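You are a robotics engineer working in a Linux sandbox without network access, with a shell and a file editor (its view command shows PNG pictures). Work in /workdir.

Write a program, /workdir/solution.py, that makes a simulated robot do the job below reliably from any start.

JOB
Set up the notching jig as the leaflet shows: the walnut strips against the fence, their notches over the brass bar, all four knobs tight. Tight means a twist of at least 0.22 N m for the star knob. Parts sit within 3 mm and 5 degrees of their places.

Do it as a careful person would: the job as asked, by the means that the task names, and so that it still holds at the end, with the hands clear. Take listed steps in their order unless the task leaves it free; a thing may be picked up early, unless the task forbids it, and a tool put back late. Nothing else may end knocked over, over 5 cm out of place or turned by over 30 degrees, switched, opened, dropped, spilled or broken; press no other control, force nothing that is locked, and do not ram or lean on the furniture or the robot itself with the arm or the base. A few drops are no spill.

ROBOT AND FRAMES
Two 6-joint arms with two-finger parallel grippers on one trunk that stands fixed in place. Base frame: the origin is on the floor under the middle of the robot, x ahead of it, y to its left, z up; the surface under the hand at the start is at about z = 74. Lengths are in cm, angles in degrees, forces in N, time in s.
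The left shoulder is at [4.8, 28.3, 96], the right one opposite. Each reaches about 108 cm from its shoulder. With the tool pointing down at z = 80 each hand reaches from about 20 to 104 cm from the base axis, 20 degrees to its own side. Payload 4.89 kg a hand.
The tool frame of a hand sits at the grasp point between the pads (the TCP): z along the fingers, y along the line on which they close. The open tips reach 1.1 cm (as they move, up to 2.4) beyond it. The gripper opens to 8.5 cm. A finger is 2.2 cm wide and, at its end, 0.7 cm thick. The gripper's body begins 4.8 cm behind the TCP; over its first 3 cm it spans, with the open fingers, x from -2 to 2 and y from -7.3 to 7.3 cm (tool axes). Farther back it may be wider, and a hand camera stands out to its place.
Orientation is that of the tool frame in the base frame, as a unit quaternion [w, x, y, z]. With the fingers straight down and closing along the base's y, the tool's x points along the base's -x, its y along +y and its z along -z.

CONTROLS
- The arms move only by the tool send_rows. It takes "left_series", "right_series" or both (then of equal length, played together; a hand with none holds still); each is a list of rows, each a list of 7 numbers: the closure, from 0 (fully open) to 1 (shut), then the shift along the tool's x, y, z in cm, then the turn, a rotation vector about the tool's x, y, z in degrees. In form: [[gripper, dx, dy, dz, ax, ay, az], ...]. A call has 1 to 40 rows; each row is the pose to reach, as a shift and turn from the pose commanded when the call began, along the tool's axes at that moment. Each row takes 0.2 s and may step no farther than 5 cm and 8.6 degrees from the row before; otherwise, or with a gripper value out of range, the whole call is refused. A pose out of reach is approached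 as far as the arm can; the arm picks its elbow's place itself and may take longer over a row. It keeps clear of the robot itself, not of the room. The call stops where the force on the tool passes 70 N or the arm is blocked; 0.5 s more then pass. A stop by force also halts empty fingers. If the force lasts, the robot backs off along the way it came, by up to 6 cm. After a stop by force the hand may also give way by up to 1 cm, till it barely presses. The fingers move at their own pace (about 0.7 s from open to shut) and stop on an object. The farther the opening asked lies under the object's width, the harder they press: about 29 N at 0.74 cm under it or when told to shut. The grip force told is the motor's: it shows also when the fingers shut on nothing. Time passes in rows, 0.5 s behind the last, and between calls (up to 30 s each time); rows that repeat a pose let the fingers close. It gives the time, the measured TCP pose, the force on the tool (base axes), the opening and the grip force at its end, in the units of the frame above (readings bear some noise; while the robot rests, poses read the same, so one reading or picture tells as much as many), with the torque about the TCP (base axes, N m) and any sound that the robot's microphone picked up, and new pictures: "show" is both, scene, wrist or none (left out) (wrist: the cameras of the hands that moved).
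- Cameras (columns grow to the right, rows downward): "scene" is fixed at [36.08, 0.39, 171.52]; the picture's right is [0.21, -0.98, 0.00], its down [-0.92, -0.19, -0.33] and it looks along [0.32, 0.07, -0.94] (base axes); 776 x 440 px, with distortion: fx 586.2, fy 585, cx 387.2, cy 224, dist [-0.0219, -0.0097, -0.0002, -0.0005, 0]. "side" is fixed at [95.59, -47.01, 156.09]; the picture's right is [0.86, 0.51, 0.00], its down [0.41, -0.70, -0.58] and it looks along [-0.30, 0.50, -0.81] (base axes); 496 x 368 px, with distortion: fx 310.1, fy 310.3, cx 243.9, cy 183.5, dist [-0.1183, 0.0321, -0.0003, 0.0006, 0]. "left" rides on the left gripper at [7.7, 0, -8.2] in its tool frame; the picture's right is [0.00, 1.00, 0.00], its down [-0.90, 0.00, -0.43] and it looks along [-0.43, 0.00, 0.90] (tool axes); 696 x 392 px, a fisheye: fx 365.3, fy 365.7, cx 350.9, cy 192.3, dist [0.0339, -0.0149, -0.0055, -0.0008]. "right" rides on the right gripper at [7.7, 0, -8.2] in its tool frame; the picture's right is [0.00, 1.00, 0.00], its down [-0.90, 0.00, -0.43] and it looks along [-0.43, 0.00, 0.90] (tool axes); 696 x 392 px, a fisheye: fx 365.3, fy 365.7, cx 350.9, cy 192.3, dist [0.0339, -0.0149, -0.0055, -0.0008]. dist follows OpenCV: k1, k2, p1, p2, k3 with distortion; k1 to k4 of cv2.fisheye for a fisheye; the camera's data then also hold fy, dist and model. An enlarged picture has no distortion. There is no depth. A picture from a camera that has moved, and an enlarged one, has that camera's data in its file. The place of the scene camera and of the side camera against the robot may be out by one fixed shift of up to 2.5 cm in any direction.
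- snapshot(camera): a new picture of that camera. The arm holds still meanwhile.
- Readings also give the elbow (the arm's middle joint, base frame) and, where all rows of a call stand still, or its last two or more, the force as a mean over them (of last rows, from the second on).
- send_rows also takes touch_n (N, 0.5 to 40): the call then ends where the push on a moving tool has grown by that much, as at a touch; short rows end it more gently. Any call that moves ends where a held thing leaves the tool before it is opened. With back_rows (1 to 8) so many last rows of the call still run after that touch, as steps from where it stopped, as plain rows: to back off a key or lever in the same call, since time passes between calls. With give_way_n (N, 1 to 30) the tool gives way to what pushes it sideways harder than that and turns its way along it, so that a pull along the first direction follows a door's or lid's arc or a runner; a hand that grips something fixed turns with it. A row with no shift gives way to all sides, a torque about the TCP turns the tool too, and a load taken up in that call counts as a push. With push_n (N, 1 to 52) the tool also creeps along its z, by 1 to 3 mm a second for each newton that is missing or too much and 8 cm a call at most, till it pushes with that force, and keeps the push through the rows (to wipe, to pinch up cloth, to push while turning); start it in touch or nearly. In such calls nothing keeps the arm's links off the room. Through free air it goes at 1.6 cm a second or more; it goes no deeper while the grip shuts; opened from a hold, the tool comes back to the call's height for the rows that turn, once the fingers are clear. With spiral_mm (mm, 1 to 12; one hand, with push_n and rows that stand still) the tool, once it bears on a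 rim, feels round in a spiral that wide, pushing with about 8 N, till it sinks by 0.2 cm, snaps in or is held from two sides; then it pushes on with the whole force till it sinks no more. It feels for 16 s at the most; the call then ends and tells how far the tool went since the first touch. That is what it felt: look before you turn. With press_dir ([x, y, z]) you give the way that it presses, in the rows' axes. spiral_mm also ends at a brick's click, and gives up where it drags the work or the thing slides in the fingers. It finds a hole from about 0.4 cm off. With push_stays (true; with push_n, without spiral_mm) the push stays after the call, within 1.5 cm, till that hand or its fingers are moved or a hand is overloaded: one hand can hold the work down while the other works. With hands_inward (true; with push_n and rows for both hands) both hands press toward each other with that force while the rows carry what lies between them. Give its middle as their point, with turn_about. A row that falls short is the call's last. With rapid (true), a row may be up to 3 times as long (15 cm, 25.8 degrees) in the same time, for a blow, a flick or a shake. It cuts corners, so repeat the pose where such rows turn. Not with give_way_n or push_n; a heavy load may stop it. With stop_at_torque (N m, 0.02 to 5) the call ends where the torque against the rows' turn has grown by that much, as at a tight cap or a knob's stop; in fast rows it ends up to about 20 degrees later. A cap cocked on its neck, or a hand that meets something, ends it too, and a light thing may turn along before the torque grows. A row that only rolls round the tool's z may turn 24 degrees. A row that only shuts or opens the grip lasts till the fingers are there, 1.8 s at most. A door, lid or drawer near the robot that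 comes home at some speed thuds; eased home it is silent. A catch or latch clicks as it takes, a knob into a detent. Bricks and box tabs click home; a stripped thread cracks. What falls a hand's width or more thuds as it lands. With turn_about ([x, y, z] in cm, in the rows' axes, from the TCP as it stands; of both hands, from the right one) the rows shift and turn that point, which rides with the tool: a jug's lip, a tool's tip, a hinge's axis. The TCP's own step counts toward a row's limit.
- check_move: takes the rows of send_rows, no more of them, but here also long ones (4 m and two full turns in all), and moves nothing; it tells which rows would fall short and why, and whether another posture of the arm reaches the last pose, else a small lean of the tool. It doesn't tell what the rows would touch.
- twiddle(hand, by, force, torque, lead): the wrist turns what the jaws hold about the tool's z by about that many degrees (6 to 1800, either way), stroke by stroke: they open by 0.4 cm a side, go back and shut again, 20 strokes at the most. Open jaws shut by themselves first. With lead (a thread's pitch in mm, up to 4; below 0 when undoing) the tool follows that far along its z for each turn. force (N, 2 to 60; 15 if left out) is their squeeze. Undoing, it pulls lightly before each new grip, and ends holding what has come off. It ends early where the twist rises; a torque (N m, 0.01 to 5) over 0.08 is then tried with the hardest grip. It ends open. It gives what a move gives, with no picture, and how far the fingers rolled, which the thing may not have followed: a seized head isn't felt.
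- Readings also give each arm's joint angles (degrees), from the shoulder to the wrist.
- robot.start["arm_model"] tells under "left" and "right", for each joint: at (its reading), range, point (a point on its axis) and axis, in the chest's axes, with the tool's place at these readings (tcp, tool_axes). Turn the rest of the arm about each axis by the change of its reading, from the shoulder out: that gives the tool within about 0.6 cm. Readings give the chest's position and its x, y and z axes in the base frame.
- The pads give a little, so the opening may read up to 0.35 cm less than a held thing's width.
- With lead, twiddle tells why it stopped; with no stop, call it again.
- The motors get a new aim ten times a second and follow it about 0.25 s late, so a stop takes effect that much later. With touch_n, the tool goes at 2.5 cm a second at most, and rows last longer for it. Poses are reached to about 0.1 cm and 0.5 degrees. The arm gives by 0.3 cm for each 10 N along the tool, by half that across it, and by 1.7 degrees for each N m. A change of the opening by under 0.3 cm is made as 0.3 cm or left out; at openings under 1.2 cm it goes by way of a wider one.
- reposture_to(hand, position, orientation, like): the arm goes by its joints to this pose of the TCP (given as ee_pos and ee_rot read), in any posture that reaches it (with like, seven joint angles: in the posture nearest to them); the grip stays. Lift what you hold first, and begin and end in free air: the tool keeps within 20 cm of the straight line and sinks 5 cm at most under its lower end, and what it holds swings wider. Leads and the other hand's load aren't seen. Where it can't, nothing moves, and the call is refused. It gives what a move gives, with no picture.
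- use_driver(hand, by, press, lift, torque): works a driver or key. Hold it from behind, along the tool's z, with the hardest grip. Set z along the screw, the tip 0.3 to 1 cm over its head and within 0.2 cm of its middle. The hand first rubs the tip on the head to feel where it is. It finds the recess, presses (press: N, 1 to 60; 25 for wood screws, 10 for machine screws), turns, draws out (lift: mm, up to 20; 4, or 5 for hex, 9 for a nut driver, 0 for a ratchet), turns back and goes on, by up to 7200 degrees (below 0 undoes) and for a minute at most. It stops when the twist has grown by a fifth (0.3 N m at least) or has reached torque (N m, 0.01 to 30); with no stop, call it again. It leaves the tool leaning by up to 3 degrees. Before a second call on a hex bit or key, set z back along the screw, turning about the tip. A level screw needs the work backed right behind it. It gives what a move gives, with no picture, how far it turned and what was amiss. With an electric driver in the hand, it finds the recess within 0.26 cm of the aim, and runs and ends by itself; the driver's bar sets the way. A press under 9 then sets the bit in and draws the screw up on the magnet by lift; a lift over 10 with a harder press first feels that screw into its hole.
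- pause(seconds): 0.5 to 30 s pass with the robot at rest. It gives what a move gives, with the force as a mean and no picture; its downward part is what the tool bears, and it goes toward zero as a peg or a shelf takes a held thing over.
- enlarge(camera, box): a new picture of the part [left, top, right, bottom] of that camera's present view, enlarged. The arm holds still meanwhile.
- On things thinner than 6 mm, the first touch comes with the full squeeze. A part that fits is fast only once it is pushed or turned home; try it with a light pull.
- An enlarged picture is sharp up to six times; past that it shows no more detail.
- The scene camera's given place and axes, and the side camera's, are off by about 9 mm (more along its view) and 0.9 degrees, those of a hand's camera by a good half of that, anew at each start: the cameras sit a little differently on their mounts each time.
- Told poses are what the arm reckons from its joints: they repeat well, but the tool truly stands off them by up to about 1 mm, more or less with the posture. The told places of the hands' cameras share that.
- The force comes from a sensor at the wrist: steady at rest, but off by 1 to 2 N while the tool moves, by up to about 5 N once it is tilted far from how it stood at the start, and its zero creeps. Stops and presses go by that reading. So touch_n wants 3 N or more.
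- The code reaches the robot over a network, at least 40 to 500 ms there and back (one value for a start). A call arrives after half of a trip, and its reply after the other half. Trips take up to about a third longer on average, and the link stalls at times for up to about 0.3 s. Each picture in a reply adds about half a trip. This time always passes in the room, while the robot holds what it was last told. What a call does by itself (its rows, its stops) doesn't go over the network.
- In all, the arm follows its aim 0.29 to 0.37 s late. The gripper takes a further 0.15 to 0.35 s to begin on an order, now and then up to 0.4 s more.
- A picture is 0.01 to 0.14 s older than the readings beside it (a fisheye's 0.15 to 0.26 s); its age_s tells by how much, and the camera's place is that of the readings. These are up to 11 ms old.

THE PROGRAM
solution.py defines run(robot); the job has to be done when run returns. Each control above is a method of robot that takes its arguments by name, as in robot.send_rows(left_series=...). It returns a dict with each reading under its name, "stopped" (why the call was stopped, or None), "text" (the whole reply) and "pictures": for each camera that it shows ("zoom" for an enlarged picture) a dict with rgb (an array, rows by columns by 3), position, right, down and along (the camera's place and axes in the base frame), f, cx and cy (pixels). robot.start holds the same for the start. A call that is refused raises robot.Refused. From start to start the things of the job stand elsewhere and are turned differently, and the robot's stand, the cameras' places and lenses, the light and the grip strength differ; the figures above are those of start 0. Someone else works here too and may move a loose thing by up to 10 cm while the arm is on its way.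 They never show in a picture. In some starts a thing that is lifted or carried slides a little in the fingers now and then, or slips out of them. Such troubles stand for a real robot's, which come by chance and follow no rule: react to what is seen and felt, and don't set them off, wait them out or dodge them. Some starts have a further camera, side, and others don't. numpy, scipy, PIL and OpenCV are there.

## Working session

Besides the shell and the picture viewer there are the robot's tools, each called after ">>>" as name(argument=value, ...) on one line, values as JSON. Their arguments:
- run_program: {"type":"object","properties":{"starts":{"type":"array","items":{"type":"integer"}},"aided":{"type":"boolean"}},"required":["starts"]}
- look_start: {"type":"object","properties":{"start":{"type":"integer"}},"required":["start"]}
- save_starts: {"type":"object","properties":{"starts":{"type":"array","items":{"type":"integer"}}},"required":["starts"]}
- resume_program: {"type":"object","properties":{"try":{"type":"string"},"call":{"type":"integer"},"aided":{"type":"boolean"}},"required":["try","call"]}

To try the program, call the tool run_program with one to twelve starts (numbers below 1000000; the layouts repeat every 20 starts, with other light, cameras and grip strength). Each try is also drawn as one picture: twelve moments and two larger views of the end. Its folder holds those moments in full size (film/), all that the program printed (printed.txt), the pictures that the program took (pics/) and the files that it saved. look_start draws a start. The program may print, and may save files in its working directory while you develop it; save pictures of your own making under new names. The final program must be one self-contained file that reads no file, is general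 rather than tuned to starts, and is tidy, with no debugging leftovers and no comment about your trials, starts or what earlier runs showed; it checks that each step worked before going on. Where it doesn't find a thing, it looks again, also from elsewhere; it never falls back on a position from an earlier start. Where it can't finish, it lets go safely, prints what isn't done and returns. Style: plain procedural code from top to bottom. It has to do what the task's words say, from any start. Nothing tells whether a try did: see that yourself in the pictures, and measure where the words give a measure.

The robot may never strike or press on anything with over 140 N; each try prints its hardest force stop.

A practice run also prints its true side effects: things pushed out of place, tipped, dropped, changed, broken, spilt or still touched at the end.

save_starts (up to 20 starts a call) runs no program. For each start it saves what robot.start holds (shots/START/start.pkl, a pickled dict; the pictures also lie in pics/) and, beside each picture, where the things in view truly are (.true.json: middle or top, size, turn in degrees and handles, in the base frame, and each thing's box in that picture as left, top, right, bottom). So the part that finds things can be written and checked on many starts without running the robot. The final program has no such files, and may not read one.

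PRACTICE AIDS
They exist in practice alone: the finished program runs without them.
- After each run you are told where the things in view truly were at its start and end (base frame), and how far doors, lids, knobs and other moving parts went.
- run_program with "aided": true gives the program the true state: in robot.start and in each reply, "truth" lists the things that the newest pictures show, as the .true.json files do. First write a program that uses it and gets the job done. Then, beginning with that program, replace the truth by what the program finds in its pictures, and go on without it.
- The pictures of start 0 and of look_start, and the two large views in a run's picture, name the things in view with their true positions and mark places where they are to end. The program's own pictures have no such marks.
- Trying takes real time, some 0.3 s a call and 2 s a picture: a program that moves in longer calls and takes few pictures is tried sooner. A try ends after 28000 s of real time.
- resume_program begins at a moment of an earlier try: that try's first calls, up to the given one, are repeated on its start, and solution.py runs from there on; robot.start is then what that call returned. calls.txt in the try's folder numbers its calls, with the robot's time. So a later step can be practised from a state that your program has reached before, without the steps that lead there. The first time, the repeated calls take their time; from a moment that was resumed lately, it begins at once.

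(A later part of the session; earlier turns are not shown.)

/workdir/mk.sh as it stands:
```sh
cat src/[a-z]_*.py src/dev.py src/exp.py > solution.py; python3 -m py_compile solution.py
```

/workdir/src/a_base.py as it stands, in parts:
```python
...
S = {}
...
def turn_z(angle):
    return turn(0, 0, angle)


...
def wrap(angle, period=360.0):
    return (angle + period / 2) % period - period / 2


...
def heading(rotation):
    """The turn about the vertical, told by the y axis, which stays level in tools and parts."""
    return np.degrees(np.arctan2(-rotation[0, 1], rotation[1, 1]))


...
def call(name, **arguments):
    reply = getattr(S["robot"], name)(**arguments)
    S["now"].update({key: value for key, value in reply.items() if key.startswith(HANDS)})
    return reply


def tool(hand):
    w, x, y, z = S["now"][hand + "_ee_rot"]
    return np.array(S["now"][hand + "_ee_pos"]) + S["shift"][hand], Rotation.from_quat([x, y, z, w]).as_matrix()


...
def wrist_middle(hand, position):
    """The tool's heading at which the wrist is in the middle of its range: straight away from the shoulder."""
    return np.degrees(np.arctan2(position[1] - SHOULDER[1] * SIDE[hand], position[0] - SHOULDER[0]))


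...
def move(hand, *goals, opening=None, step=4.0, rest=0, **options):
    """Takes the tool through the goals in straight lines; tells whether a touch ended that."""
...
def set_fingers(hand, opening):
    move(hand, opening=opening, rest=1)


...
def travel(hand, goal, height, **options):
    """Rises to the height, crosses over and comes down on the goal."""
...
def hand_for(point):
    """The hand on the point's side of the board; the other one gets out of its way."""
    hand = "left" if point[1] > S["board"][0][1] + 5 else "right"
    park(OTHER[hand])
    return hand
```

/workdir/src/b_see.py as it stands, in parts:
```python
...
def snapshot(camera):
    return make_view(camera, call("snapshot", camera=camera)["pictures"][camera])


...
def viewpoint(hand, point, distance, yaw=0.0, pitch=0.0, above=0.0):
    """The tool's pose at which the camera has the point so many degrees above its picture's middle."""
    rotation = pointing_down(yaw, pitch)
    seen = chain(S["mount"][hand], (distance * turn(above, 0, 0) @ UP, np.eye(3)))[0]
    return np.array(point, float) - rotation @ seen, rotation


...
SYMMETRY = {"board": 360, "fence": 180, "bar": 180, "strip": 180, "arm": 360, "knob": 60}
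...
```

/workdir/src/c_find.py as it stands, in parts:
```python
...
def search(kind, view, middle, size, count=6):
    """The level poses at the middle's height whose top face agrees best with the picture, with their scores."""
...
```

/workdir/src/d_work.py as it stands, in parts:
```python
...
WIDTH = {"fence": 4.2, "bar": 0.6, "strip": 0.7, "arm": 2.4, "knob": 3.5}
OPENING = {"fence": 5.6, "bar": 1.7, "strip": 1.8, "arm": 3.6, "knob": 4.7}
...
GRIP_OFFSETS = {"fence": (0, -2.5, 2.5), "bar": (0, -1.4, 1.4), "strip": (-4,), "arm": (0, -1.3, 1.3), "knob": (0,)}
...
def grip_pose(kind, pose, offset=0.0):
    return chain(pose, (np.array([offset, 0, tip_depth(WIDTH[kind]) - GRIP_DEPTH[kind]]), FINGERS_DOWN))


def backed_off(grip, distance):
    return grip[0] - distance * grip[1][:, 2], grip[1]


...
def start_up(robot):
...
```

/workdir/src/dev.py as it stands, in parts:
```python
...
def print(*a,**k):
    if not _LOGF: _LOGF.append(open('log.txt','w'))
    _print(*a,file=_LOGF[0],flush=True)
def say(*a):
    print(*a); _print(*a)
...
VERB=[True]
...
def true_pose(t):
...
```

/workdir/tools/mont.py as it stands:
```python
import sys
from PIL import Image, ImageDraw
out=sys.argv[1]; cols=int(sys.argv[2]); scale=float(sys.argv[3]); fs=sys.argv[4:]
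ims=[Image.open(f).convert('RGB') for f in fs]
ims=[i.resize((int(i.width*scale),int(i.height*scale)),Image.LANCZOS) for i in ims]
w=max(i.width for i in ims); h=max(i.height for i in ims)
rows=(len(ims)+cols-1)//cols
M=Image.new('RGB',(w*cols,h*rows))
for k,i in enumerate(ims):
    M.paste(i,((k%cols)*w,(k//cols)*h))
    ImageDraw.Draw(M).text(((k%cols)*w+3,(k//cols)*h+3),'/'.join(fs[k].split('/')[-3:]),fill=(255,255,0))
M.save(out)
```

>>> run_program(starts=[0,1,2,3,5,8], aided=true)

```text
start 0: the program ran to its end; ended at 871 s after 408 calls; force stops 0; side effects: none; picture: runs/017_start0/film.png
truly, at the start (base frame, cm): notching board middle [69.5, 2.9, 77.3], turned -90.0 degrees; pine fence middle [54.9, 3.2, 75.6], turned -93.0 degrees; brass index bar middle [48.7, 25.8, 74.8], turned 139.0 degrees; walnut strip middle [69.5, 34.2, 75.7], turned 0.0 degrees; walnut strip middle [69.5, 30.6, 75.7], turned 0.0 degrees; walnut strip middle [69.5, 27.0, 75.7], turned 0.0 degrees; walnut strip middle [69.5, 23.4, 75.7], turned 0.0 degrees; hold-down arm middle [61.8, -24.4, 75.6], turned -147.0 degrees; hold-down arm middle [47.9, -10.2, 74.8], turned 14.0 degrees; star knob middle [83.5, -22.6, 75.2], turned -47.0 degrees; star knob middle [71.6, -22.5, 75.2], turned -89.0 degrees; star knob middle [77.0, -16.4, 75.2], turned 82.0 degrees; star knob middle [85.7, -30.7, 75.2], turned 58.0 degrees
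truly, at the end (base frame, cm): notching board middle [69.4, 2.7, 77.3], turned -90.0 degrees; pine fence middle [75.0, 2.8, 77.6], turned -90.0 degrees; brass index bar middle [69.8, 2.7, 76.0], turned 90.0 degrees; walnut strip middle [71.8, 2.7, 77.0], turned -90.0 degrees; walnut strip middle [72.5, 2.7, 77.0], turned -90.0 degrees; walnut strip middle [71.1, 2.7, 77.0], turned -90.0 degrees; walnut strip middle [70.4, 2.7, 77.0], turned -90.0 degrees; hold-down arm middle [67.9, -4.5, 77.6], turned -90.0 degrees; hold-down arm middle [67.9, 9.9, 77.6], turned -90.0 degrees; star knob middle [75.0, -8.5, 80.4], turned -23.0 degrees; star knob middle [67.4, 9.9, 80.4], turned 165.0 degrees; star knob middle [75.0, 13.9, 80.4], turned 174.0 degrees; star knob middle [67.4, -4.5, 80.4], turned -28.0 degrees; corner peg middle [61.7, -53.0, 76.2], turned -90.0 degrees; corner peg middle [66.2, -53.0, 76.2], turned -90.0 degrees; numbered cross strip middle [56.2, -64.5, 75.6], turned -90.0 degrees
DONE troubles 0

start 1: the program ran to its end; ended at 910 s after 397 calls; force stops 0; side effects: none; picture: runs/017_start1/film.png
truly, at the start (base frame, cm): notching board middle [65.5, 7.8, 77.3], turned -90.0 degrees; pine fence middle [50.5, 8.8, 75.6], turned -93.0 degrees; brass index bar middle [43.5, 23.1, 74.8], turned 155.0 degrees; walnut strip middle [64.5, 39.2, 75.7], turned 0.0 degrees; walnut strip middle [64.5, 35.6, 75.7], turned 0.0 degrees; walnut strip middle [64.5, 32.0, 75.7], turned 0.0 degrees; walnut strip middle [64.5, 28.4, 75.7], turned 0.0 degrees; hold-down arm middle [48.7, -11.5, 74.8], turned -76.0 degrees; hold-down arm middle [50.6, -20.9, 74.8], turned -95.0 degrees; star knob middle [64.0, -14.6, 75.2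], turned -99.0 degrees; star knob middle [71.6, -25.5, 75.2], turned -60.0 degrees; star knob middle [76.0, -13.7, 75.2], turned -15.0 degrees; star knob middle [89.7, -17.1, 75.2], turned 173.0 degrees; leaflet middle [88.2, 19.0, 87.3], turned -88.0 degrees
truly, at the end (base frame, cm): notching board middle [65.4, 7.5, 77.3], turned -89.0 degrees; pine fence middle [71.0, 7.6, 77.6], turned -89.0 degrees; brass index bar middle [65.8, 7.5, 76.0], turned 91.0 degrees; walnut strip middle [66.4, 7.5, 77.0], turned -89.0 degrees; walnut strip middle [67.8, 7.5, 77.0], turned -89.0 degrees; walnut strip middle [67.1, 7.5, 77.0], turned -89.0 degrees; walnut strip middle [68.5, 7.5, 77.0], turned -89.0 degrees; hold-down arm middle [63.8, 14.7, 77.6], turned -89.0 degrees; hold-down arm middle [63.9, 0.3, 77.6], turned -90.0 degrees; star knob middle [70.9, 18.8, 80.4], turned -62.0 degrees; star knob middle [63.4, 0.3, 80.4], turned -145.0 degrees; star knob middle [71.1, -3.6, 80.4], turned -18.0 degrees; star knob middle [63.3, 14.7, 80.4], turned 167.0 degrees; corner peg middle [56.7, -48.0, 76.2], turned -90.0 degrees; corner peg middle [61.2, -48.0, 76.2], turned -90.0 degrees; numbered cross strip middle [51.2, -59.5, 75.6], turned -90.0 degrees
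DONE troubles 0

start 2: the program ran to its end; ended at 923 s after 398 calls; force stops 0; side effects: none; picture: runs/017_start2/film.png
truly, at the start (base frame, cm): notching board middle [65.5, -12.2, 77.3], turned -90.0 degrees; pine fence middle [50.6, -15.4, 75.6], turned -81.0 degrees; brass index bar middle [41.3, 7.6, 74.8], turned -130.0 degrees; walnut strip middle [64.5, 19.2, 75.7], turned 0.0 degrees; walnut strip middle [64.5, 15.6, 75.7], turned 0.0 degrees; walnut strip middle [64.5, 12.0, 75.7], turned 0.0 degrees; walnut strip middle [64.5, 8.4, 75.7], turned 0.0 degrees; hold-down arm middle [57.6, -41.0, 75.6], turned -38.0 degrees; hold-down arm middle [48.8, -37.2, 74.8], turned -28.0 degrees; star knob middle [68.5, -37.9, 75.2], turned -96.0 degrees; star knob middle [66.6, -44.8, 75.2], turned 99.0 degrees; star knob middle [72.3, -32.2, 75.2], turned 83.0 degrees; star knob middle [82.8, -40.1, 75.2], turned 144.0 degrees; corner peg middle [56.7, -68.0, 76.2], turned -90.0 degrees; corner peg middle [61.2, -68.0, 76.2], turned -90.0 degrees; corner peg middle [65.7, -68.0, 76.2], turned -90.0 degrees
truly, at the end (base frame, cm): notching board middle [65.2, -12.6, 77.3], turned -90.0 degrees; pine fence middle [70.9, -12.5, 77.6], turned -90.0 degrees; brass index bar middle [65.6, -12.6, 76.0], turned -91.0 degrees; walnut strip middle [67.7, -12.6, 77.0], turned -90.0 degrees; walnut strip middle [66.3, -12.6, 77.0], turned -90.0 degrees; walnut strip middle [67.0, -12.6, 77.0], turned -90.0 degrees; walnut strip middle [68.4, -12.6, 77.0], turned -90.0 degrees; hold-down arm middle [63.7, -19.7, 77.6], turned -90.0 degrees; hold-down arm middle [63.8, -5.3, 77.6], turned -90.0 degrees; star knob middle [63.3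, -5.3, 80.4], turned -87.0 degrees; star knob middle [70.9, -1.4, 80.4], turned 45.0 degrees; star knob middle [70.8, -23.8, 80.4], turned 86.0 degrees; star knob middle [63.2, -19.7, 80.4], turned 139.0 degrees; corner peg middle [56.7, -68.0, 76.2], turned -90.0 degrees; corner peg middle [61.2, -68.0, 76.2], turned -90.0 degrees; corner peg middle [65.7, -68.0, 76.2], turned -90.0 degrees
DONE troubles 0

start 3: the program ran to its end; ended at 883 s after 415 calls; force stops 0; side effects: none; picture: runs/017_start3/film.png
truly, at the start (base frame, cm): notching board middle [75.5, -12.2, 77.3], turned -90.0 degrees; pine fence middle [58.3, -11.9, 75.6], turned -73.0 degrees; brass index bar middle [57.5, 13.3, 75.5], turned 0.0 degrees; walnut strip middle [78.7, 21.8, 75.0], turned 0.0 degrees; walnut strip middle [74.5, 15.6, 75.7], turned 0.0 degrees; walnut strip middle [74.5, 12.0, 75.7], turned 0.0 degrees; walnut strip middle [74.5, 8.4, 75.7], turned 0.0 degrees; hold-down arm middle [62.7, -34.8, 74.8], turned -123.0 degrees; hold-down arm middle [53.5, -39.5, 74.8], turned 1.0 degrees; star knob middle [74.9, -34.9, 75.2], turned -78.0 degrees; star knob middle [75.2, -44.7, 75.2], turned -93.0 degrees; star knob middle [81.7, -33.4, 75.2], turned -101.0 degrees; star knob middle [86.7, -42.6, 75.2], turned 10.0 degrees
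truly, at the end (base frame, cm): notching board middle [75.3, -12.5, 77.3], turned -90.0 degrees; pine fence middle [80.9, -12.4, 77.6], turned 90.0 degrees; brass index bar middle [75.7, -12.4, 76.0], turned 90.0 degrees; walnut strip middle [76.4, -12.4, 77.0], turned -90.0 degrees; walnut strip middle [77.8, -12.4, 77.0], turned -90.0 degrees; walnut strip middle [78.5, -12.4, 77.0], turned -90.0 degrees; walnut strip middle [77.1, -12.4, 77.0], turned -90.0 degrees; hold-down arm middle [73.8, -19.6, 77.6], turned -90.0 degrees; hold-down arm middle [73.9, -5.3, 77.6], turned -90.0 degrees; star knob middle [73.3, -19.7, 80.4], turned -102.0 degrees; star knob middle [80.9, -23.7, 80.4], turned -35.0 degrees; star knob middle [81.0, -1.3, 80.4], turned -78.0 degrees; star knob middle [73.3, -5.3, 80.4], turned 29.0 degrees; corner peg middle [66.7, -68.0, 76.2], turned -90.0 degrees; corner peg middle [71.2, -68.0, 76.2], turned -90.0 degrees; corner peg middle [75.7, -68.0, 76.2], turned -90.0 degrees
DONE troubles 1

start 5: the program ran to its end; ended at 918 s after 400 calls; force stops 0; side effects: none; picture: runs/017_start5/film.png
truly, at the start (base frame, cm): notching board middle [75.5, -7.2, 77.3], turned -90.0 degrees; pine fence middle [57.4, -7.2, 75.6], turned 83.0 degrees; brass index bar middle [52.3, 23.6, 74.8], turned -6.0 degrees; walnut strip middle [74.5, 24.2, 75.7], turned 0.0 degrees; walnut strip middle [74.5, 20.6, 75.7], turned 0.0 degrees; walnut strip middle [74.5, 17.0, 75.7], turned 0.0 degrees; walnut strip middle [74.5, 13.4, 75.7], turned 0.0 degrees; hold-down arm middle [68.9, -32.9, 75.6], turned -90.0 degrees; hold-down arm middle [58.4, -28.8, 74.8], turned 40.0 degrees; star knob middle [75.0, -27.5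, 75.2], turned -106.0 degrees; star knob middle [75.5, -39.0, 75.2], turned 144.0 degrees; star knob middle [84.6, -30.9, 75.2], turned 113.0 degrees; star knob middle [81.7, -37.1, 75.2], turned -88.0 degrees; corner peg middle [66.7, -63.0, 76.2], turned -90.0 degrees; corner peg middle [71.2, -63.0, 76.2], turned -90.0 degrees; corner peg middle [75.7, -63.0, 76.2], turned -90.0 degrees
truly, at the end (base frame, cm): notching board middle [75.4, -7.3, 77.3], turned -90.0 degrees; pine fence middle [81.0, -7.3, 77.6], turned 90.0 degrees; brass index bar middle [75.7, -7.3, 76.0], turned -90.0 degrees; walnut strip middle [77.8, -7.3, 77.0], turned -90.0 degrees; walnut strip middle [78.5, -7.3, 77.0], turned -90.0 degrees; walnut strip middle [76.4, -7.3, 77.0], turned -90.0 degrees; walnut strip middle [77.1, -7.3, 77.0], turned -90.0 degrees; hold-down arm middle [73.8, -14.5, 77.6], turned -89.0 degrees; hold-down arm middle [73.9, -0.1, 77.6], turned -91.0 degrees; star knob middle [81.0, 3.9, 80.4], turned -73.0 degrees; star knob middle [73.4, -0.1, 80.4], turned 154.0 degrees; star knob middle [73.4, -14.5, 80.4], turned 77.0 degrees; star knob middle [81.0, -18.5, 80.4], turned -91.0 degrees; corner peg middle [66.7, -63.0, 76.2], turned -90.0 degrees; corner peg middle [71.2, -63.0, 76.2], turned -90.0 degrees; corner peg middle [75.7, -63.0, 76.2], turned -90.0 degrees
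DONE troubles 0

start 8: the program ran to its end; ended at 1060 s after 423 calls; force stops 0; side effects: none; picture: runs/017_start8/film.png
truly, at the start (base frame, cm): notching board middle [75.5, -7.2, 77.3], turned -90.0 degrees; pine fence middle [58.8, -12.3, 75.6], turned -87.0 degrees; brass index bar middle [53.5, 15.7, 74.8], turned -42.0 degrees; walnut strip middle [74.5, 24.2, 75.7], turned 0.0 degrees; walnut strip middle [74.5, 20.6, 75.7], turned 0.0 degrees; walnut strip middle [74.5, 17.0, 75.7], turned 0.0 degrees; walnut strip middle [74.5, 13.4, 75.7], turned 0.0 degrees; hold-down arm middle [54.7, -31.0, 74.8], turned 90.0 degrees; hold-down arm middle [67.9, -38.5, 75.6], turned 91.0 degrees; star knob middle [78.2, -29.7, 75.2], turned -111.0 degrees; star knob middle [76.8, -37.0, 75.2], turned -172.0 degrees; star knob middle [91.4, -30.1, 75.2], turned 18.0 degrees; star knob middle [96.0, -40.1, 75.2], turned 67.0 degrees; corner peg middle [66.7, -63.0, 76.2], turned -90.0 degrees; corner peg middle [71.2, -63.0, 76.2], turned -90.0 degrees; corner peg middle [75.7, -63.0, 76.2], turned -90.0 degrees
truly, at the end (base frame, cm): notching board middle [75.3, -7.2, 77.3], turned -90.0 degrees; pine fence middle [80.8, -7.3, 77.6], turned -90.0 degrees; brass index bar middle [75.7, -7.2, 76.0], turned -90.0 degrees; walnut strip middle [76.3, -7.2, 77.0], turned -90.0 degrees; walnut strip middle [78.4, -7.2, 77.0], turned -90.0 degrees; walnut strip middle [77.0, -7.2, 77.0], turned -90.0 degrees; walnut strip middle [77.7, -7.2, 77.0], turned -90.0 degrees; hold-down arm middle [73.8, 0.0, 77.6], turned -90.0 degrees; hold-down arm middle [73.8, -14.4, 77.6], turned -90.0 degrees; star knob middle [80.9, 4.0, 80.4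], turned -73.0 degrees; star knob middle [80.9, -18.4, 80.4], turned -153.0 degrees; star knob middle [73.3, 0.0, 80.4], turned 32.0 degrees; star knob middle [73.3, -14.4, 80.4], turned 141.0 degrees; corner peg middle [66.7, -63.0, 76.2], turned -90.0 degrees; corner peg middle [71.2, -63.0, 76.2], turned -90.0 degrees; corner peg middle [75.7, -63.0, 76.2], turned -90.0 degrees
DONE troubles 1
```

```bash
cd /workdir; for s in 3 8; do echo == $s; grep -B7 -A22 "^Trouble" runs/017_start$s/log.txt | grep -v "TRUE \(notch\|pine\)" | cut -c1-210; done
```

```text
== 3
look #247 strip [78.66 21.67 76.7 ] y-0.44 t[-0.24  0.01] q=0.74  [0.57 0.94] ERR[-0.04 -0.13  0.7 ] -0
  #248 517.0 send l  p[74.67 21.76 79.82] y-0.5 l0.6 F[0.9 0.3 0.1] T[-0.05, 0.15, 0.0] g1.8/0.1 
  #249 518.7 send l {'touch_n': 4} p[74.68 21.63 77.98] y-0.5 l0.1 F[0.4 0.6 1. ] T[-0.09, 0.08, 0.0] g1.8/0.2 
  #250 520.3 send l  p[74.68 21.63 77.98] y-0.5 l0.1 F[0.8 0.7 1.2] T[-0.1, 0.13, 0.01] g0.72/28.9 
  #251 521.4 send l  p[74.7  21.63 78.28] y-0.5 l0.1 F[ 1.2  0.2 -0.1] T[-0.03, 0.19, 0.0] g0.72/28.1 
  #252 522.9 send l {'touch_n': 6} p[74.7  21.67 80.02] y-0.5 l0.1 F[0.8 0.5 0. ] T[-0.07, 0.13, -0.02] g0.72/29.1 
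  #253 524.2 send l  p[74.74 21.02 85.5 ] y-2.4 l0.1 F[ 1.   0.7 -0.4] T[-0.09, 0.16, -0.01] g0.0/23.5 stopped in row 4 (left hand): the held thing left the tool; the commanded pose is now the measured one
Trouble: the left hand was stopped: stopped in row 4 (left hand): the held thing left the tool; the commanded pose is now the measured one.
   TRUE brass index  [75.7, -12.4, 76.0] 90.0 
   TRUE walnut strip [78.0, 21.6, 75.0] -2.0 
   TRUE walnut strip [77.8, -12.4, 77.0] -90.0 
   TRUE walnut strip [78.5, -12.4, 77.0] -90.0 
   TRUE walnut strip [77.1, -12.3, 77.0] -90.0 
   TRUE hold-down ar [62.7, -34.8, 74.8] -123.0 14
   TRUE hold-down ar [53.5, -39.5, 74.8] 1.0 14
   TRUE star knob [74.9, -34.9, 75.2] -78.0 
   TRUE star knob [80.9, -23.6, 80.4] -35.0 
   TRUE star knob [81.0, -1.2, 80.4] -78.0 
   TRUE star knob [86.7, -42.6, 75.2] 10.0 
  #256 526.0 send l  p[74.74 21.   85.52] y-2.5 l0.0 F[ 0.8  0.8 -0.1] T[-0.12, 0.13, -0.01] g1.2/0.0 
  #257 527.1 send l  p[74.69 21.   87.53] y-2.5 l0.0 F[ 1.3  0.4 -0.4] T[-0.06, 0.19, -0.02] g1.2/0.1 
seen strip [(1.0, [75.0, 21.0])]
  #258 529.5 send l  p[ 75.11  20.98 107.57] y-0.0 l10.0 F[0.5 1.3 0.1] T[-0.18, 0.08, 0.03] g8.53/0.1 
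  #260 532.7 send l  p[73.78 21.56 81.36] y-1.6 l0.3 F[0.8 0.3 0.7] T[-0.04, 0.12, 0.01] g1.75/0.0 
look #261 strip [77.94 21.59 75.88] y178.49 t[-0.48 -0.06] q=0.97  [1. 1.] ERR[-0.06 -0.01 -0.12] 0
  #262 534.3 send l  p[73.95 21.66 78.95] y-1.6 l0.3 F[0.8 0.  0.3] T[0.0, 0.13, 0.0] g1.75/0.0 
  #263 536.1 send l {'touch_n': 4} p[73.99 21.65 77.58] y-1.6 l0.7 F[1.1 0.4 1.1] T[-0.04, 0.14, 0.01] g1.75/0.0 stopped in row 5 (left hand): TOUCH'
  #264 537.1 send l  p[73.95 21.75 77.66] y-1.6 l0.7 F[1.1 0.4 0.6] T[-0.06, 0.17, 0.0] g1.75/0.0 
== 8
look #299 arm [ 68.4  -38.45  77.1 ] y-179.01 t[0.   0.27] q=0.99  [1. 1.] ERR[ 0.    0.04 -0.1 ] -0
  #300 728.5 send r  p[ 69.74 -38.4   80.13] y-179.3 l0.3 F[ 0.  -0.5  0.9] T[0.05, -0.03, -0.01] g3.57/0.1 
  #301 730.5 send r {'touch_n': 4} p[ 69.66 -38.41  78.4 ] y-178.9 l0.4 F[0.2 0.3 1.5] T[-0.06, 0.02, 0.01] g3.57/0.1 
  #302 732.3 send r  p[ 69.65 -38.41  78.42] y-178.9 l0.4 F[0.2 0.6 1.7] T[-0.08, 0.01, 0.01] g2.42/39.2 
  #303 733.6 send r  p[ 69.67 -38.43  78.7 ] y-178.9 l0.4 F[ 0.  -0.7  0.8] T[0.09, -0.01, -0.01] g2.42/39.0 
  #304 735.4 send r {'touch_n': 6} p[ 69.67 -38.4   80.42] y-178.9 l0.4 F[ 0.3 -0.8  0.8] T[0.1, 0.02, -0.04] g2.31/0.2 
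  #305 736.3 send r  p[ 69.66 -38.39  81.05] y-178.7 l0.6 F[0.5 0.3 0.5] T[-0.06, 0.06, -0.03] g0.0/31.5 stopped in row 1 (right hand): the held thing left the tool; the commanded pose is now the measured one
Trouble: the right hand was stopped: stopped in row 1 (right hand): the held thing left the tool; the commanded pose is now the measured one.
   TRUE brass index  [75.7, -7.2, 76.0] -90.0 
   TRUE walnut strip [76.4, -7.2, 77.0] -90.0 
   TRUE walnut strip [78.5, -7.2, 77.0] -90.0 
   TRUE walnut strip [77.1, -7.2, 77.0] -90.0 
   TRUE walnut strip [77.8, -7.2, 77.0] -90.0 
   TRUE hold-down ar [73.8, 0.0, 77.6] -90.0 
   TRUE hold-down ar [67.2, -38.5, 75.3] 92.0 20
   TRUE star knob [80.9, 4.0, 80.4] -73.0 
   TRUE star knob [80.9, -18.4, 80.4] -153.0 
   TRUE star knob [91.4, -30.1, 75.2] 18.0 
   TRUE star knob [96.0, -40.1, 75.2] 67.0 
  #308 739.2 send r  p[ 69.66 -38.41  81.  ] y-178.9 l0.5 F[0.1 0.3 0.9] T[-0.06, 0.0, -0.03] g1.19/0.1 
  #309 740.8 send r  p[ 69.6  -38.4   86.05] y-178.9 l0.5 F[0.1 0.  1.1] T[-0.02, 0.0, -0.02] g1.19/0.0 
seen arm [(1.0, [70.0, -38.0]), (0.44, [57.0, 18.0])]
  #310 746.4 send r  p[ 70.   -38.38 101.78] y-14.9 l9.1 F[ 1.  -0.3  0.3] T[0.03, 0.12, -0.02] g8.5/0.1 
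  #311 748.1 send r  p[ 70.06 -38.46 103.26] y-0.2 l10.1 F[0.7 1.1 0.7] T[-0.16, 0.1, 0.01] g8.5/0.1 
  #313 754.4 send r  p[ 64.95 -38.66  86.5 ] y-165.5 l13.6 F[-0.5 -0.4  1.8] T[0.03, -0.04, -0.01] g3.64/0.1 
  #314 756.4 send r  p[ 64.47 -38.66  81.29] y-179.9 l14.1 F[-1.   0.4  1.4] T[-0.08, -0.1, -0.05] g3.64/0.1 
look #315 arm [ 67.11 -38.64  76.43] y178.82 t[ 0.13 14.04] q=0.74  [0.61 1.  ] ERR[-0.01 -0.14 -0.54] -3
  #316 758.6 send r  p[ 65.13 -38.67  79.09] y179.5 l14.1 F[-0.6 -0.2  1.6] T[0.01, -0.05, 0.0] g3.64/0.1 
```

View /workdir/runs/017_start2/film.png

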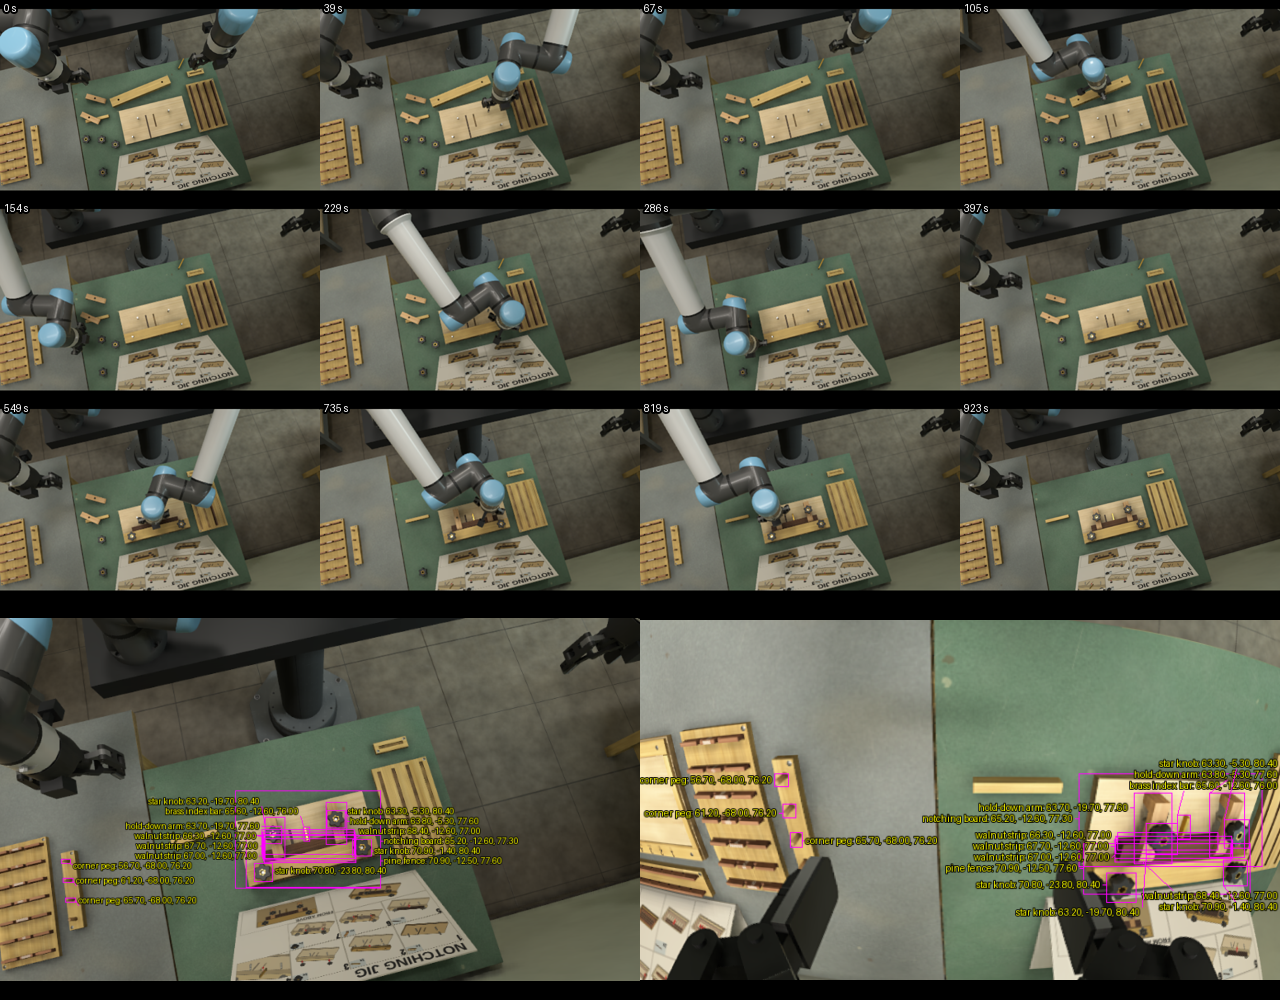

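```bash
cd /workdir && cat > tools/stat.py <<'E'
import sys,re,glob,collections,numpy as np
Q=collections.defaultdict(list); low=collections.defaultdict(list); odd=[]
for f in sorted(glob.glob(f'/workdir/runs/{sys.argv[1]}_start*/log.txt')):
    s=f.split('_start')[1].split('/')[0]; kind=None; seq=[]
    for l in open(f):
        m=re.match(r'(look|held|check|tight|hover|board|calibrated) #(\d+) (\w+) .* q=([\d.]+)',l)
        if m:
            tag,n,k,q=m.groups(); q=float(q)
            if tag=='look':
                e=re.search(r'ERR\[([^\]]*)\]',l); c=float(re.search(r'q=[\d.]+ +\[ *([\d.]+)',l).group(1))
                err=np.array(e.group(1).split(),float) if e else np.zeros(3)
                q=min(q,c)
                if np.linalg.norm(err[:2])>1.5: tag='FALSElook'
                elif abs(err[2])>0.3 or np.linalg.norm(err[:2])>0.3: odd.append(f'{s}#{n} {k} err{err} q{q}')
            if tag=='held':
                kind=k; d=re.search(r'd=\[([^\]]*)\] y(\S+) t\[([^\]]*)\]',l)
                a=np.array(d.group(1).split(),float); t=np.array(d.group(3).split(),float)
                if np.abs(a).max()>0.3 or np.abs(t).max()>2.5: odd.append(f'{s}#{n} held {k} d{a} t{t} q{q}')
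                seq=[]; low[k].append(seq)
            Q[tag,k].append((q,s,n))
        m=re.match(r'lowered #\d+ +\[([^\]]*)\]',l)
        if m: seq.append(round(float(m.group(1).split()[2]),1))
        if l.startswith(('Trouble','The ','FAILED','ABORT','Trace')): odd.append(s+' '+l.strip()[:150])
for k,v in sorted(Q.items()):
    v.sort(reverse=k[0].startswith('FALSE')); print(*k,len(v),' '.join(f'{q:.2f}@{s}#{n}' for q,s,n in v[:4]),'med',np.median([a[0] for a in v]).round(2))
for k,v in low.items(): print(k,len(v),[x for x in v if len(x)!=1])
print('\n'.join(odd))
E
python3 tools/stat.py 017
```

```text
FALSElook fence 1 0.24@5#49 med 0.24
FALSElook knob 3 0.36@0#362 0.00@8#72 0.00@0#72 med 0.0
board board 73 0.85@5#249 0.90@0#180 0.91@2#310 0.91@5#203 med 1.0
calibrated board 12 0.93@3#34 0.96@1#34 0.98@5#17 0.98@8#34 med 0.99
check arm 12 0.80@3#305 0.83@2#291 0.85@3#325 0.87@0#315 med 0.88
check bar 6 0.81@0#180 0.85@2#177 0.85@3#174 0.87@5#180 med 0.86
check fence 6 0.94@3#68 0.96@0#68 0.96@5#73 0.96@8#68 med 0.96
check knob 24 0.84@3#154 0.85@3#111 0.85@3#414 0.87@2#156 med 0.9
check strip 24 0.83@0#227 0.84@3#243 0.86@5#226 0.87@3#281 med 0.94
held arm 12 0.90@0#287 0.97@0#307 0.97@3#297 0.98@5#285 med 0.99
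held bar 6 0.98@1#167 0.98@8#171 1.00@0#172 1.00@2#169 med 1.0
held fence 6 0.99@2#60 1.00@0#60 1.00@1#60 1.00@3#60 med 1.0
held knob 24 0.88@3#340 0.88@3#383 0.88@8#390 0.89@2#366 med 0.94
held strip 24 0.94@8#214 0.96@5#261 0.98@0#215 0.98@0#263 med 1.0
hover board 72 0.54@3#336 0.80@3#185 0.83@1#186 0.83@1#209 med 1.0
look arm 14 0.61@8#315 0.80@2#276 0.81@2#295 0.88@3#286 med 0.91
look bar 6 0.57@0#164 0.63@1#159 0.67@2#161 0.71@8#163 med 0.69
look fence 6 0.71@3#49 0.76@1#49 0.82@0#49 0.85@8#49 med 0.84
look knob 24 0.77@3#329 0.77@3#72 0.78@0#120 0.79@3#375 med 0.82
look strip 25 0.57@3#247 0.64@3#178 0.66@3#201 0.66@8#252 med 0.81
tight knob 24 0.89@0#154 0.89@8#153 0.90@0#402 0.90@1#149 med 0.93
fence 6 [[2.8, 0.0], [2.6, -0.1], [2.3, -0.1], [2.3, -0.0], [4.5, 2.8, -0.0], [2.8, -0.0]]
knob 24 [[1.1, 0.6], [1.2, 0.6], [1.3, 0.6], [1.2, 0.6], [1.3, 0.7], [1.3, 0.6]]
bar 6 [[0.8, 0.1], [0.7, -0.0], [0.8, -0.1], [0.7, -0.1], [0.8, 0.0]]
strip 24 [[0.7, -0.1], [0.7, -0.1], [0.8, -0.0], [0.7, -0.2]]
arm 12 [[0.8, -0.0], [2.4, -0.1], [0.7, -0.1], [0.7, -0.1], [0.7, -0.1], [0.7, -0.1], [0.7, -0.2], [0.8, -0.1], [0.7, -0.0]]
0#231 strip err[-0.18 -0.05 -0.68] q0.69
0#240 held strip d[ 0.31 -0.    0.28] t[0.15 2.04] q1.0
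2#181 strip err[ 0.14 -0.08 -0.63] q0.82
2#190 held strip d[ 0.01 -0.02  0.11] t[0.35 3.22] q1.0
2#284 held arm d[ 0.01 -0.02 -0.48] t[ 0.23 -1.74] q1.0
3#247 strip err[-0.04 -0.13  0.7 ] q0.57
3 Trouble: the left hand was stopped: stopped in row 4 (left hand): the held thing left the tool; the commanded pose is now the measured one.
5#325 held knob d[ 0.02 -0.01 -1.03] t[0.02 1.2 ] q0.95
8#84 held knob d[-0.07 -0.01 -0.11] t[-0.21 -3.65] q0.97
8#287 held arm d[-0.02  0.02 -0.37] t[ 0.3  -1.45] q0.98
8 Trouble: the right hand was stopped: stopped in row 1 (right hand): the held thing left the tool; the commanded pose is now the measured one.
8#315 arm err[-0.01 -0.14 -0.54] q0.61
8#324 held arm d[-0.28 -0.    0.23] t[ 0.05 -2.82] q1.0
```

```bash
cd /workdir && cat > src/exp.py <<'E'
def run(robot):
    start_up(robot); VERB[0]=False
    try:
        def now(cam='scene'):
            call('snapshot',camera=cam)
            return [t for t in S['truth'] if true_pose(t)[0]]
        seed=int(abs(robot.start['left_ee_pos'][0]*1000+robot.start['right_ee_pos'][1]*100))
        rng=np.random.default_rng(seed)
        T=[t for t in robot.start['truth'] if true_pose(t)[0]]
        S['board']=[true_pose(t)[1] for t in T if true_pose(t)[0]=='board'][0]
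        out=[]
        for t in T:
            kind=true_pose(t)[0]
            if kind=='board': continue
            for rep in range(3):
                pose=true_pose(t)[1]
                hand=hand_for(pose[0])
                mid=wrist_middle(hand,pose[0])
                names=[(pose[0],pose[1]@turn_z(a)) for a in range(0,360,SYMMETRY[kind])]
                named=min(names,key=lambda p:abs(wrap(heading(p[1])-mid)))
                if abs(wrap(heading(named[1])-mid))>171: break
                grip=grip_pose(kind,named,GRIP_OFFSETS[kind][0])
                travel(hand,backed_off(grip,4),87,opening=OPENING[kind]); move(hand,grip,step=1,touch_n=5); set_fingers(hand,0)
                h=rng.uniform(2,8)
                try:
                    move(hand,backed_off(tool(hand),h),step=1.5)
                    set_fingers(hand,WIDTH[kind]+0.3)
                except Failed as e: pass
                move(hand,viewpoint(hand,pose[0],26,0,10,5),opening=8.5,rest=2)
                v=snapshot(hand); cv2.imwrite(f'x{len(out):02d}_{kind}.jpg',v['rgb'][...,::-1])
                c=[u for u in S['truth'] if true_pose(u)[0]==kind]
                if not c: out.append(f'{kind} lost'); break
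                u=min(c,key=lambda u:np.linalg.norm(np.array(u['centre'])-t['centre']))
                d=np.array(u['centre'])-t['centre']
                out.append(f"{kind[0]} h{h:.0f} d{np.linalg.norm(d[:2]):.0f} z{u['centre'][2]-74:.1f} t{u['tilt']}")
                t=u
                if u['tilt']>(22 if kind=='arm' else 3): break
        say('; '.join(out))
    except KeyboardInterrupt: say('ABORT')
    except Failed as e: say('FAILED',e,out)
    except Exception: say(traceback.format_exc())
E
sh mk.sh; python3 tools/mont.py /tmp/m.jpg 4 0.5 runs/017_start3/d247_look_strip.jpg runs/017_start0/d231_look_strip.jpg runs/017_start2/d181_look_strip.jpg runs/017_start0/d164_look_bar.jpg
```

```text
(no output)
```

>>> run_program(starts=[0,3,7], aided=true)

```text
start 0: the program ran to its end; ended at 273 s after 164 calls; force stops 0; side effects: none; picture: runs/018_start0/film.png
truly, at the start (base frame, cm): notching board middle [69.5, 2.9, 77.3], turned -90.0 degrees; pine fence middle [54.9, 3.2, 75.6], turned -93.0 degrees; brass index bar middle [48.7, 25.8, 74.8], turned 139.0 degrees; walnut strip middle [69.5, 34.2, 75.7], turned 0.0 degrees; walnut strip middle [69.5, 30.6, 75.7], turned 0.0 degrees; walnut strip middle [69.5, 27.0, 75.7], turned 0.0 degrees; walnut strip middle [69.5, 23.4, 75.7], turned 0.0 degrees; hold-down arm middle [61.8, -24.4, 75.6], turned -147.0 degrees; hold-down arm middle [47.9, -10.2, 74.8], turned 14.0 degrees; star knob middle [83.5, -22.6, 75.2], turned -47.0 degrees; star knob middle [71.6, -22.5, 75.2], turned -89.0 degrees; star knob middle [77.0, -16.4, 75.2], turned 82.0 degrees; star knob middle [85.7, -30.7, 75.2], turned 58.0 degrees
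truly, at the end (base frame, cm): notching board middle [69.5, 2.9, 77.3], turned -90.0 degrees; pine fence middle [55.2, 3.1, 75.6], turned -90.0 degrees; brass index bar middle [47.5, 26.7, 74.3], turned -132.0 degrees; walnut strip middle [68.2, 34.6, 76.0], turned 0.0 degrees; walnut strip middle [69.1, 31.1, 75.5], turned 0.0 degrees; walnut strip middle [68.7, 27.0, 76.0], turned 0.0 degrees; walnut strip middle [68.9, 19.8, 75.0], turned -1.0 degrees; hold-down arm middle [68.9, -21.4, 75.6], turned -31.0 degrees; hold-down arm middle [48.4, -9.2, 74.8], turned 19.0 degrees; star knob middle [84.0, -21.2, 75.5], turned -41.0 degrees; star knob middle [74.1, -23.9, 75.5], turned -98.0 degrees; star knob middle [72.2, -14.1, 76.1], turned 19.0 degrees; star knob middle [84.2, -30.5, 75.5], turned 68.0 degrees; corner peg middle [75.2, -53.0, 76.2], turned -90.0 degrees; corner peg middle [70.7, -53.0, 76.2], turned -90.0 degrees; corner peg middle [66.2, -53.0, 76.2], turned -90.0 degrees
f h7 d0 z1.6 t0; f h3 d0 z1.6 t0; f h7 d0 z1.6 t0; b h3 d2 z0.3 t90; s h5 d1 z2.0 t28; s h2 d0 z1.7 t0; s h2 d0 z1.7 t0; s h8 d1 z1.5 t90; s h3 d0 z1.7 t0; s h7 d0 z2.0 t1; s h2 d0 z2.0 t1; s h8 d1 z2.0 t1; s h6 d4 z2.0 t1; s h7 d0 z2.0 t1; arm lost; arm lost; knob lost; k h6 d0 z1.2 t0; k h7 d1 z1.2 t0; k h4 d2 z1.5 t54; k h5 d5 z2.1 t129; k h2 d0 z1.2 t0; k h6 d2 z1.5 t54

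start 3: the program ran to its end; ended at 355 s after 204 calls; force stops 0; side effects: none; picture: runs/018_start3/film.png
truly, at the start (base frame, cm): notching board middle [75.5, -12.2, 77.3], turned -90.0 degrees; pine fence middle [58.3, -11.9, 75.6], turned -73.0 degrees; brass index bar middle [57.5, 13.3, 75.5], turned 0.0 degrees; walnut strip middle [78.7, 21.8, 75.0], turned 0.0 degrees; walnut strip middle [74.5, 15.6, 75.7], turned 0.0 degrees; walnut strip middle [74.5, 12.0, 75.7], turned 0.0 degrees; walnut strip middle [74.5, 8.4, 75.7], turned 0.0 degrees; hold-down arm middle [62.7, -34.8, 74.8], turned -123.0 degrees; hold-down arm middle [53.5, -39.5, 74.8], turned 1.0 degrees; star knob middle [74.9, -34.9, 75.2], turned -78.0 degrees; star knob middle [75.2, -44.7, 75.2], turned -93.0 degrees; star knob middle [81.7, -33.4, 75.2], turned -101.0 degrees; star knob middle [86.7, -42.6, 75.2], turned 10.0 degrees
truly, at the end (base frame, cm): notching board middle [75.5, -12.2, 77.3], turned -90.0 degrees; pine fence middle [59.6, -11.6, 75.6], turned -67.0 degrees; brass index bar middle [51.9, 13.4, 74.3], turned -63.0 degrees; walnut strip middle [77.8, 21.9, 75.0], turned 0.0 degrees; walnut strip middle [74.2, 15.2, 76.0], turned 1.0 degrees; walnut strip middle [73.4, 12.0, 76.0], turned 0.0 degrees; walnut strip middle [72.9, 9.2, 75.5], turned -1.0 degrees; hold-down arm middle [66.0, -37.1, 74.8], turned -174.0 degrees; hold-down arm middle [53.6, -33.6, 74.8], turned 3.0 degrees; star knob middle [79.2, -37.5, 75.2], turned -173.0 degrees; star knob middle [75.5, -50.0, 75.2], turned 92.0 degrees; star knob middle [81.8, -34.7, 75.2], turned -103.0 degrees; star knob middle [87.5, -40.0, 75.7], turned -14.0 degrees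; leaflet middle [97.0, -16.7, 87.3], turned -94.0 degrees; corner peg middle [80.2, -68.0, 76.2], turned -90.0 degrees; corner peg middle [75.7, -68.0, 76.2], turned -90.0 degrees
f h6 d0 z1.6 t0; f h7 d1 z1.6 t0; f h2 d0 z1.6 t0; b h6 d6 z0.3 t90; s h7 d0 z1.0 t0; s h4 d0 z1.0 t0; s h7 d0 z1.0 t0; s h7 d0 z2.0 t28; s h6 d0 z2.0 t1; s h5 d0 z2.0 t1; s h7 d0 z2.0 t1; s h5 d1 z2.0 t1; s h8 d1 z1.5 t90; a h3 d0 z0.8 t14; a h5 d1 z0.8 t14; a h7 d3 z0.8 t14; a h7 d2 z0.8 t14; a h6 d2 z0.8 t14; a h5 d2 z0.8 t14; k h3 d5 z1.2 t180; k h5 d0 z1.2 t0; k h4 d0 z1.2 t0; k h8 d5 z1.2 t180; k h7 d0 z1.2 t0; k h5 d1 z1.2 t0; k h4 d1 z1.2 t0; k h6 d0 z1.2 t0; k h6 d0 z1.2 t0; k h3 d3 z1.7 t90

start 7: the program ran to its end; ended at 330 s after 192 calls; force stops 0; side effects: none; picture: runs/018_start7/film.png
truly, at the start (base frame, cm): notching board middle [65.5, -2.2, 77.3], turned -90.0 degrees; pine fence middle [48.2, -1.6, 75.6], turned -81.0 degrees; brass index bar middle [47.5, 23.3, 75.5], turned 0.0 degrees; walnut strip middle [64.5, 29.2, 75.7], turned 0.0 degrees; walnut strip middle [64.5, 25.6, 75.7], turned 0.0 degrees; walnut strip middle [64.5, 22.0, 75.7], turned 0.0 degrees; walnut strip middle [64.5, 18.4, 75.7], turned 0.0 degrees; hold-down arm middle [46.0, -35.3, 74.8], turned -2.0 degrees; hold-down arm middle [52.8, -24.2, 74.8], turned -114.0 degrees; star knob middle [65.1, -22.4, 75.2], turned 156.0 degrees; star knob middle [63.2, -31.6, 75.2], turned -115.0 degrees; star knob middle [70.0, -29.9, 75.2], turned -135.0 degrees; star knob middle [80.1, -32.7, 75.2], turned 119.0 degrees; leaflet middle [88.6, 3.4, 87.3], turned -86.0 degrees; corner peg middle [56.7, -58.0, 76.2], turned -90.0 degrees
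truly, at the end (base frame, cm): notching board middle [65.5, -2.2, 77.3], turned -90.0 degrees; pine fence middle [49.9, -1.3, 75.6], turned -83.0 degrees; brass index bar middle [47.8, 23.2, 75.5], turned 0.0 degrees; walnut strip middle [63.4, 29.5, 76.0], turned 0.0 degrees; walnut strip middle [63.8, 25.6, 76.0], turned 0.0 degrees; walnut strip middle [64.9, 20.1, 75.5], turned 1.0 degrees; walnut strip middle [63.7, 18.4, 76.0], turned 0.0 degrees; hold-down arm middle [46.7, -31.4, 74.8], turned -2.0 degrees; hold-down arm middle [55.7, -26.8, 75.2], turned 156.0 degrees; star knob middle [64.4, -19.8, 75.7], turned -165.0 degrees; star knob middle [63.4, -38.3, 75.2], turned 66.0 degrees; star knob middle [70.2, -28.8, 75.5], turned -139.0 degrees; star knob middle [80.8, -34.5, 75.5], turned 111.0 degrees; corner peg middle [70.2, -58.0, 76.2], turned -90.0 degrees; corner peg middle [65.7, -58.0, 76.2], turned -90.0 degrees; corner peg middle [61.2, -58.0, 76.2], turned -90.0 degrees
f h6 d1 z1.6 t0; f h6 d1 z1.6 t0; f h7 d0 z1.6 t0; b h3 d0 z1.5 t0; b h6 d0 z1.5 t0; b h7 d0 z1.5 t31; s h4 d1 z2.0 t1; s h5 d0 z2.0 t28; s h2 d0 z1.7 t0; s h5 d0 z2.0 t1; s h3 d0 z2.0 t1; s h6 d2 z1.5 t90; s h4 d0 z2.0 t1; s h2 d0 z2.0 t1; s h6 d0 z2.0 t1; a h3 d1 z0.8 t14; a h2 d1 z0.8 t14; a h5 d2 z0.8 t14; a h8 d5 z1.6 t0; a h7 d1 z1.2 t90; k h7 d3 z1.7 t90; k h4 d0 z1.2 t0; k h4 d7 z1.2 t0; k h6 d0 z1.2 t0; k h2 d1 z1.5 t45; k h7 d0 z1.2 t0; k h4 d2 z1.5 t56
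```

View /tmp/m.jpg

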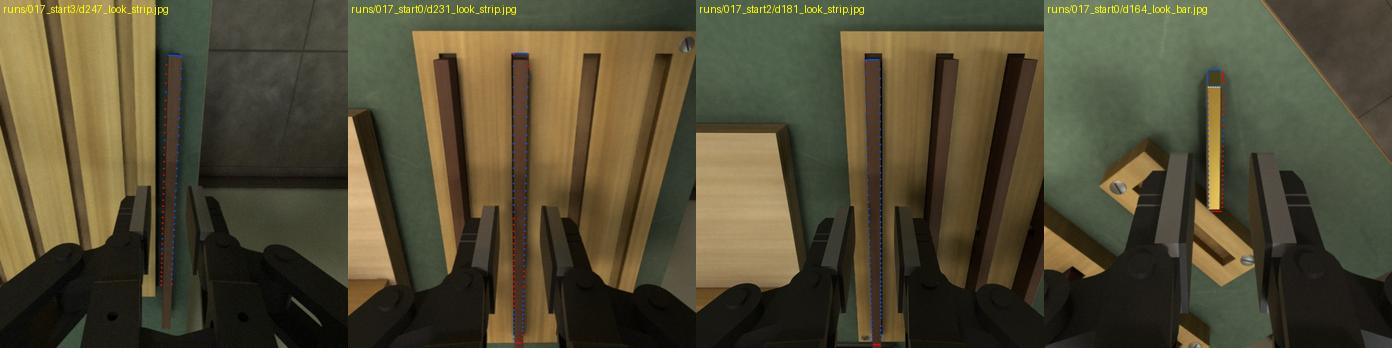

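```bash
cd /workdir && python3 - <<'E'
import cv2,numpy as np,glob
def f(s,i): return glob.glob(f'/workdir/runs/018_start{s}/x{i:02d}_*.jpg')[0]
L=[(0,3),(0,4),(0,7),(3,7),(3,12),(7,5),(7,11),(7,19),(0,19),(0,20),(3,19),(3,28),(7,20),(7,24),(7,26)]
ims=[]
for s,i in L:
    im=cv2.imread(f(s,i))[0:330,183:513].copy(); im=cv2.resize(im,(300,300),interpolation=cv2.INTER_AREA); cv2.putText(im,f'{s}:{i}',(2,14),0,0.5,(0,255,255)); ims.append(im)
cv2.imwrite('/tmp/m.jpg',np.vstack([np.hstack(ims[i:i+5]) for i in (0,5,10)]))
E
```

```text
(no output)
```

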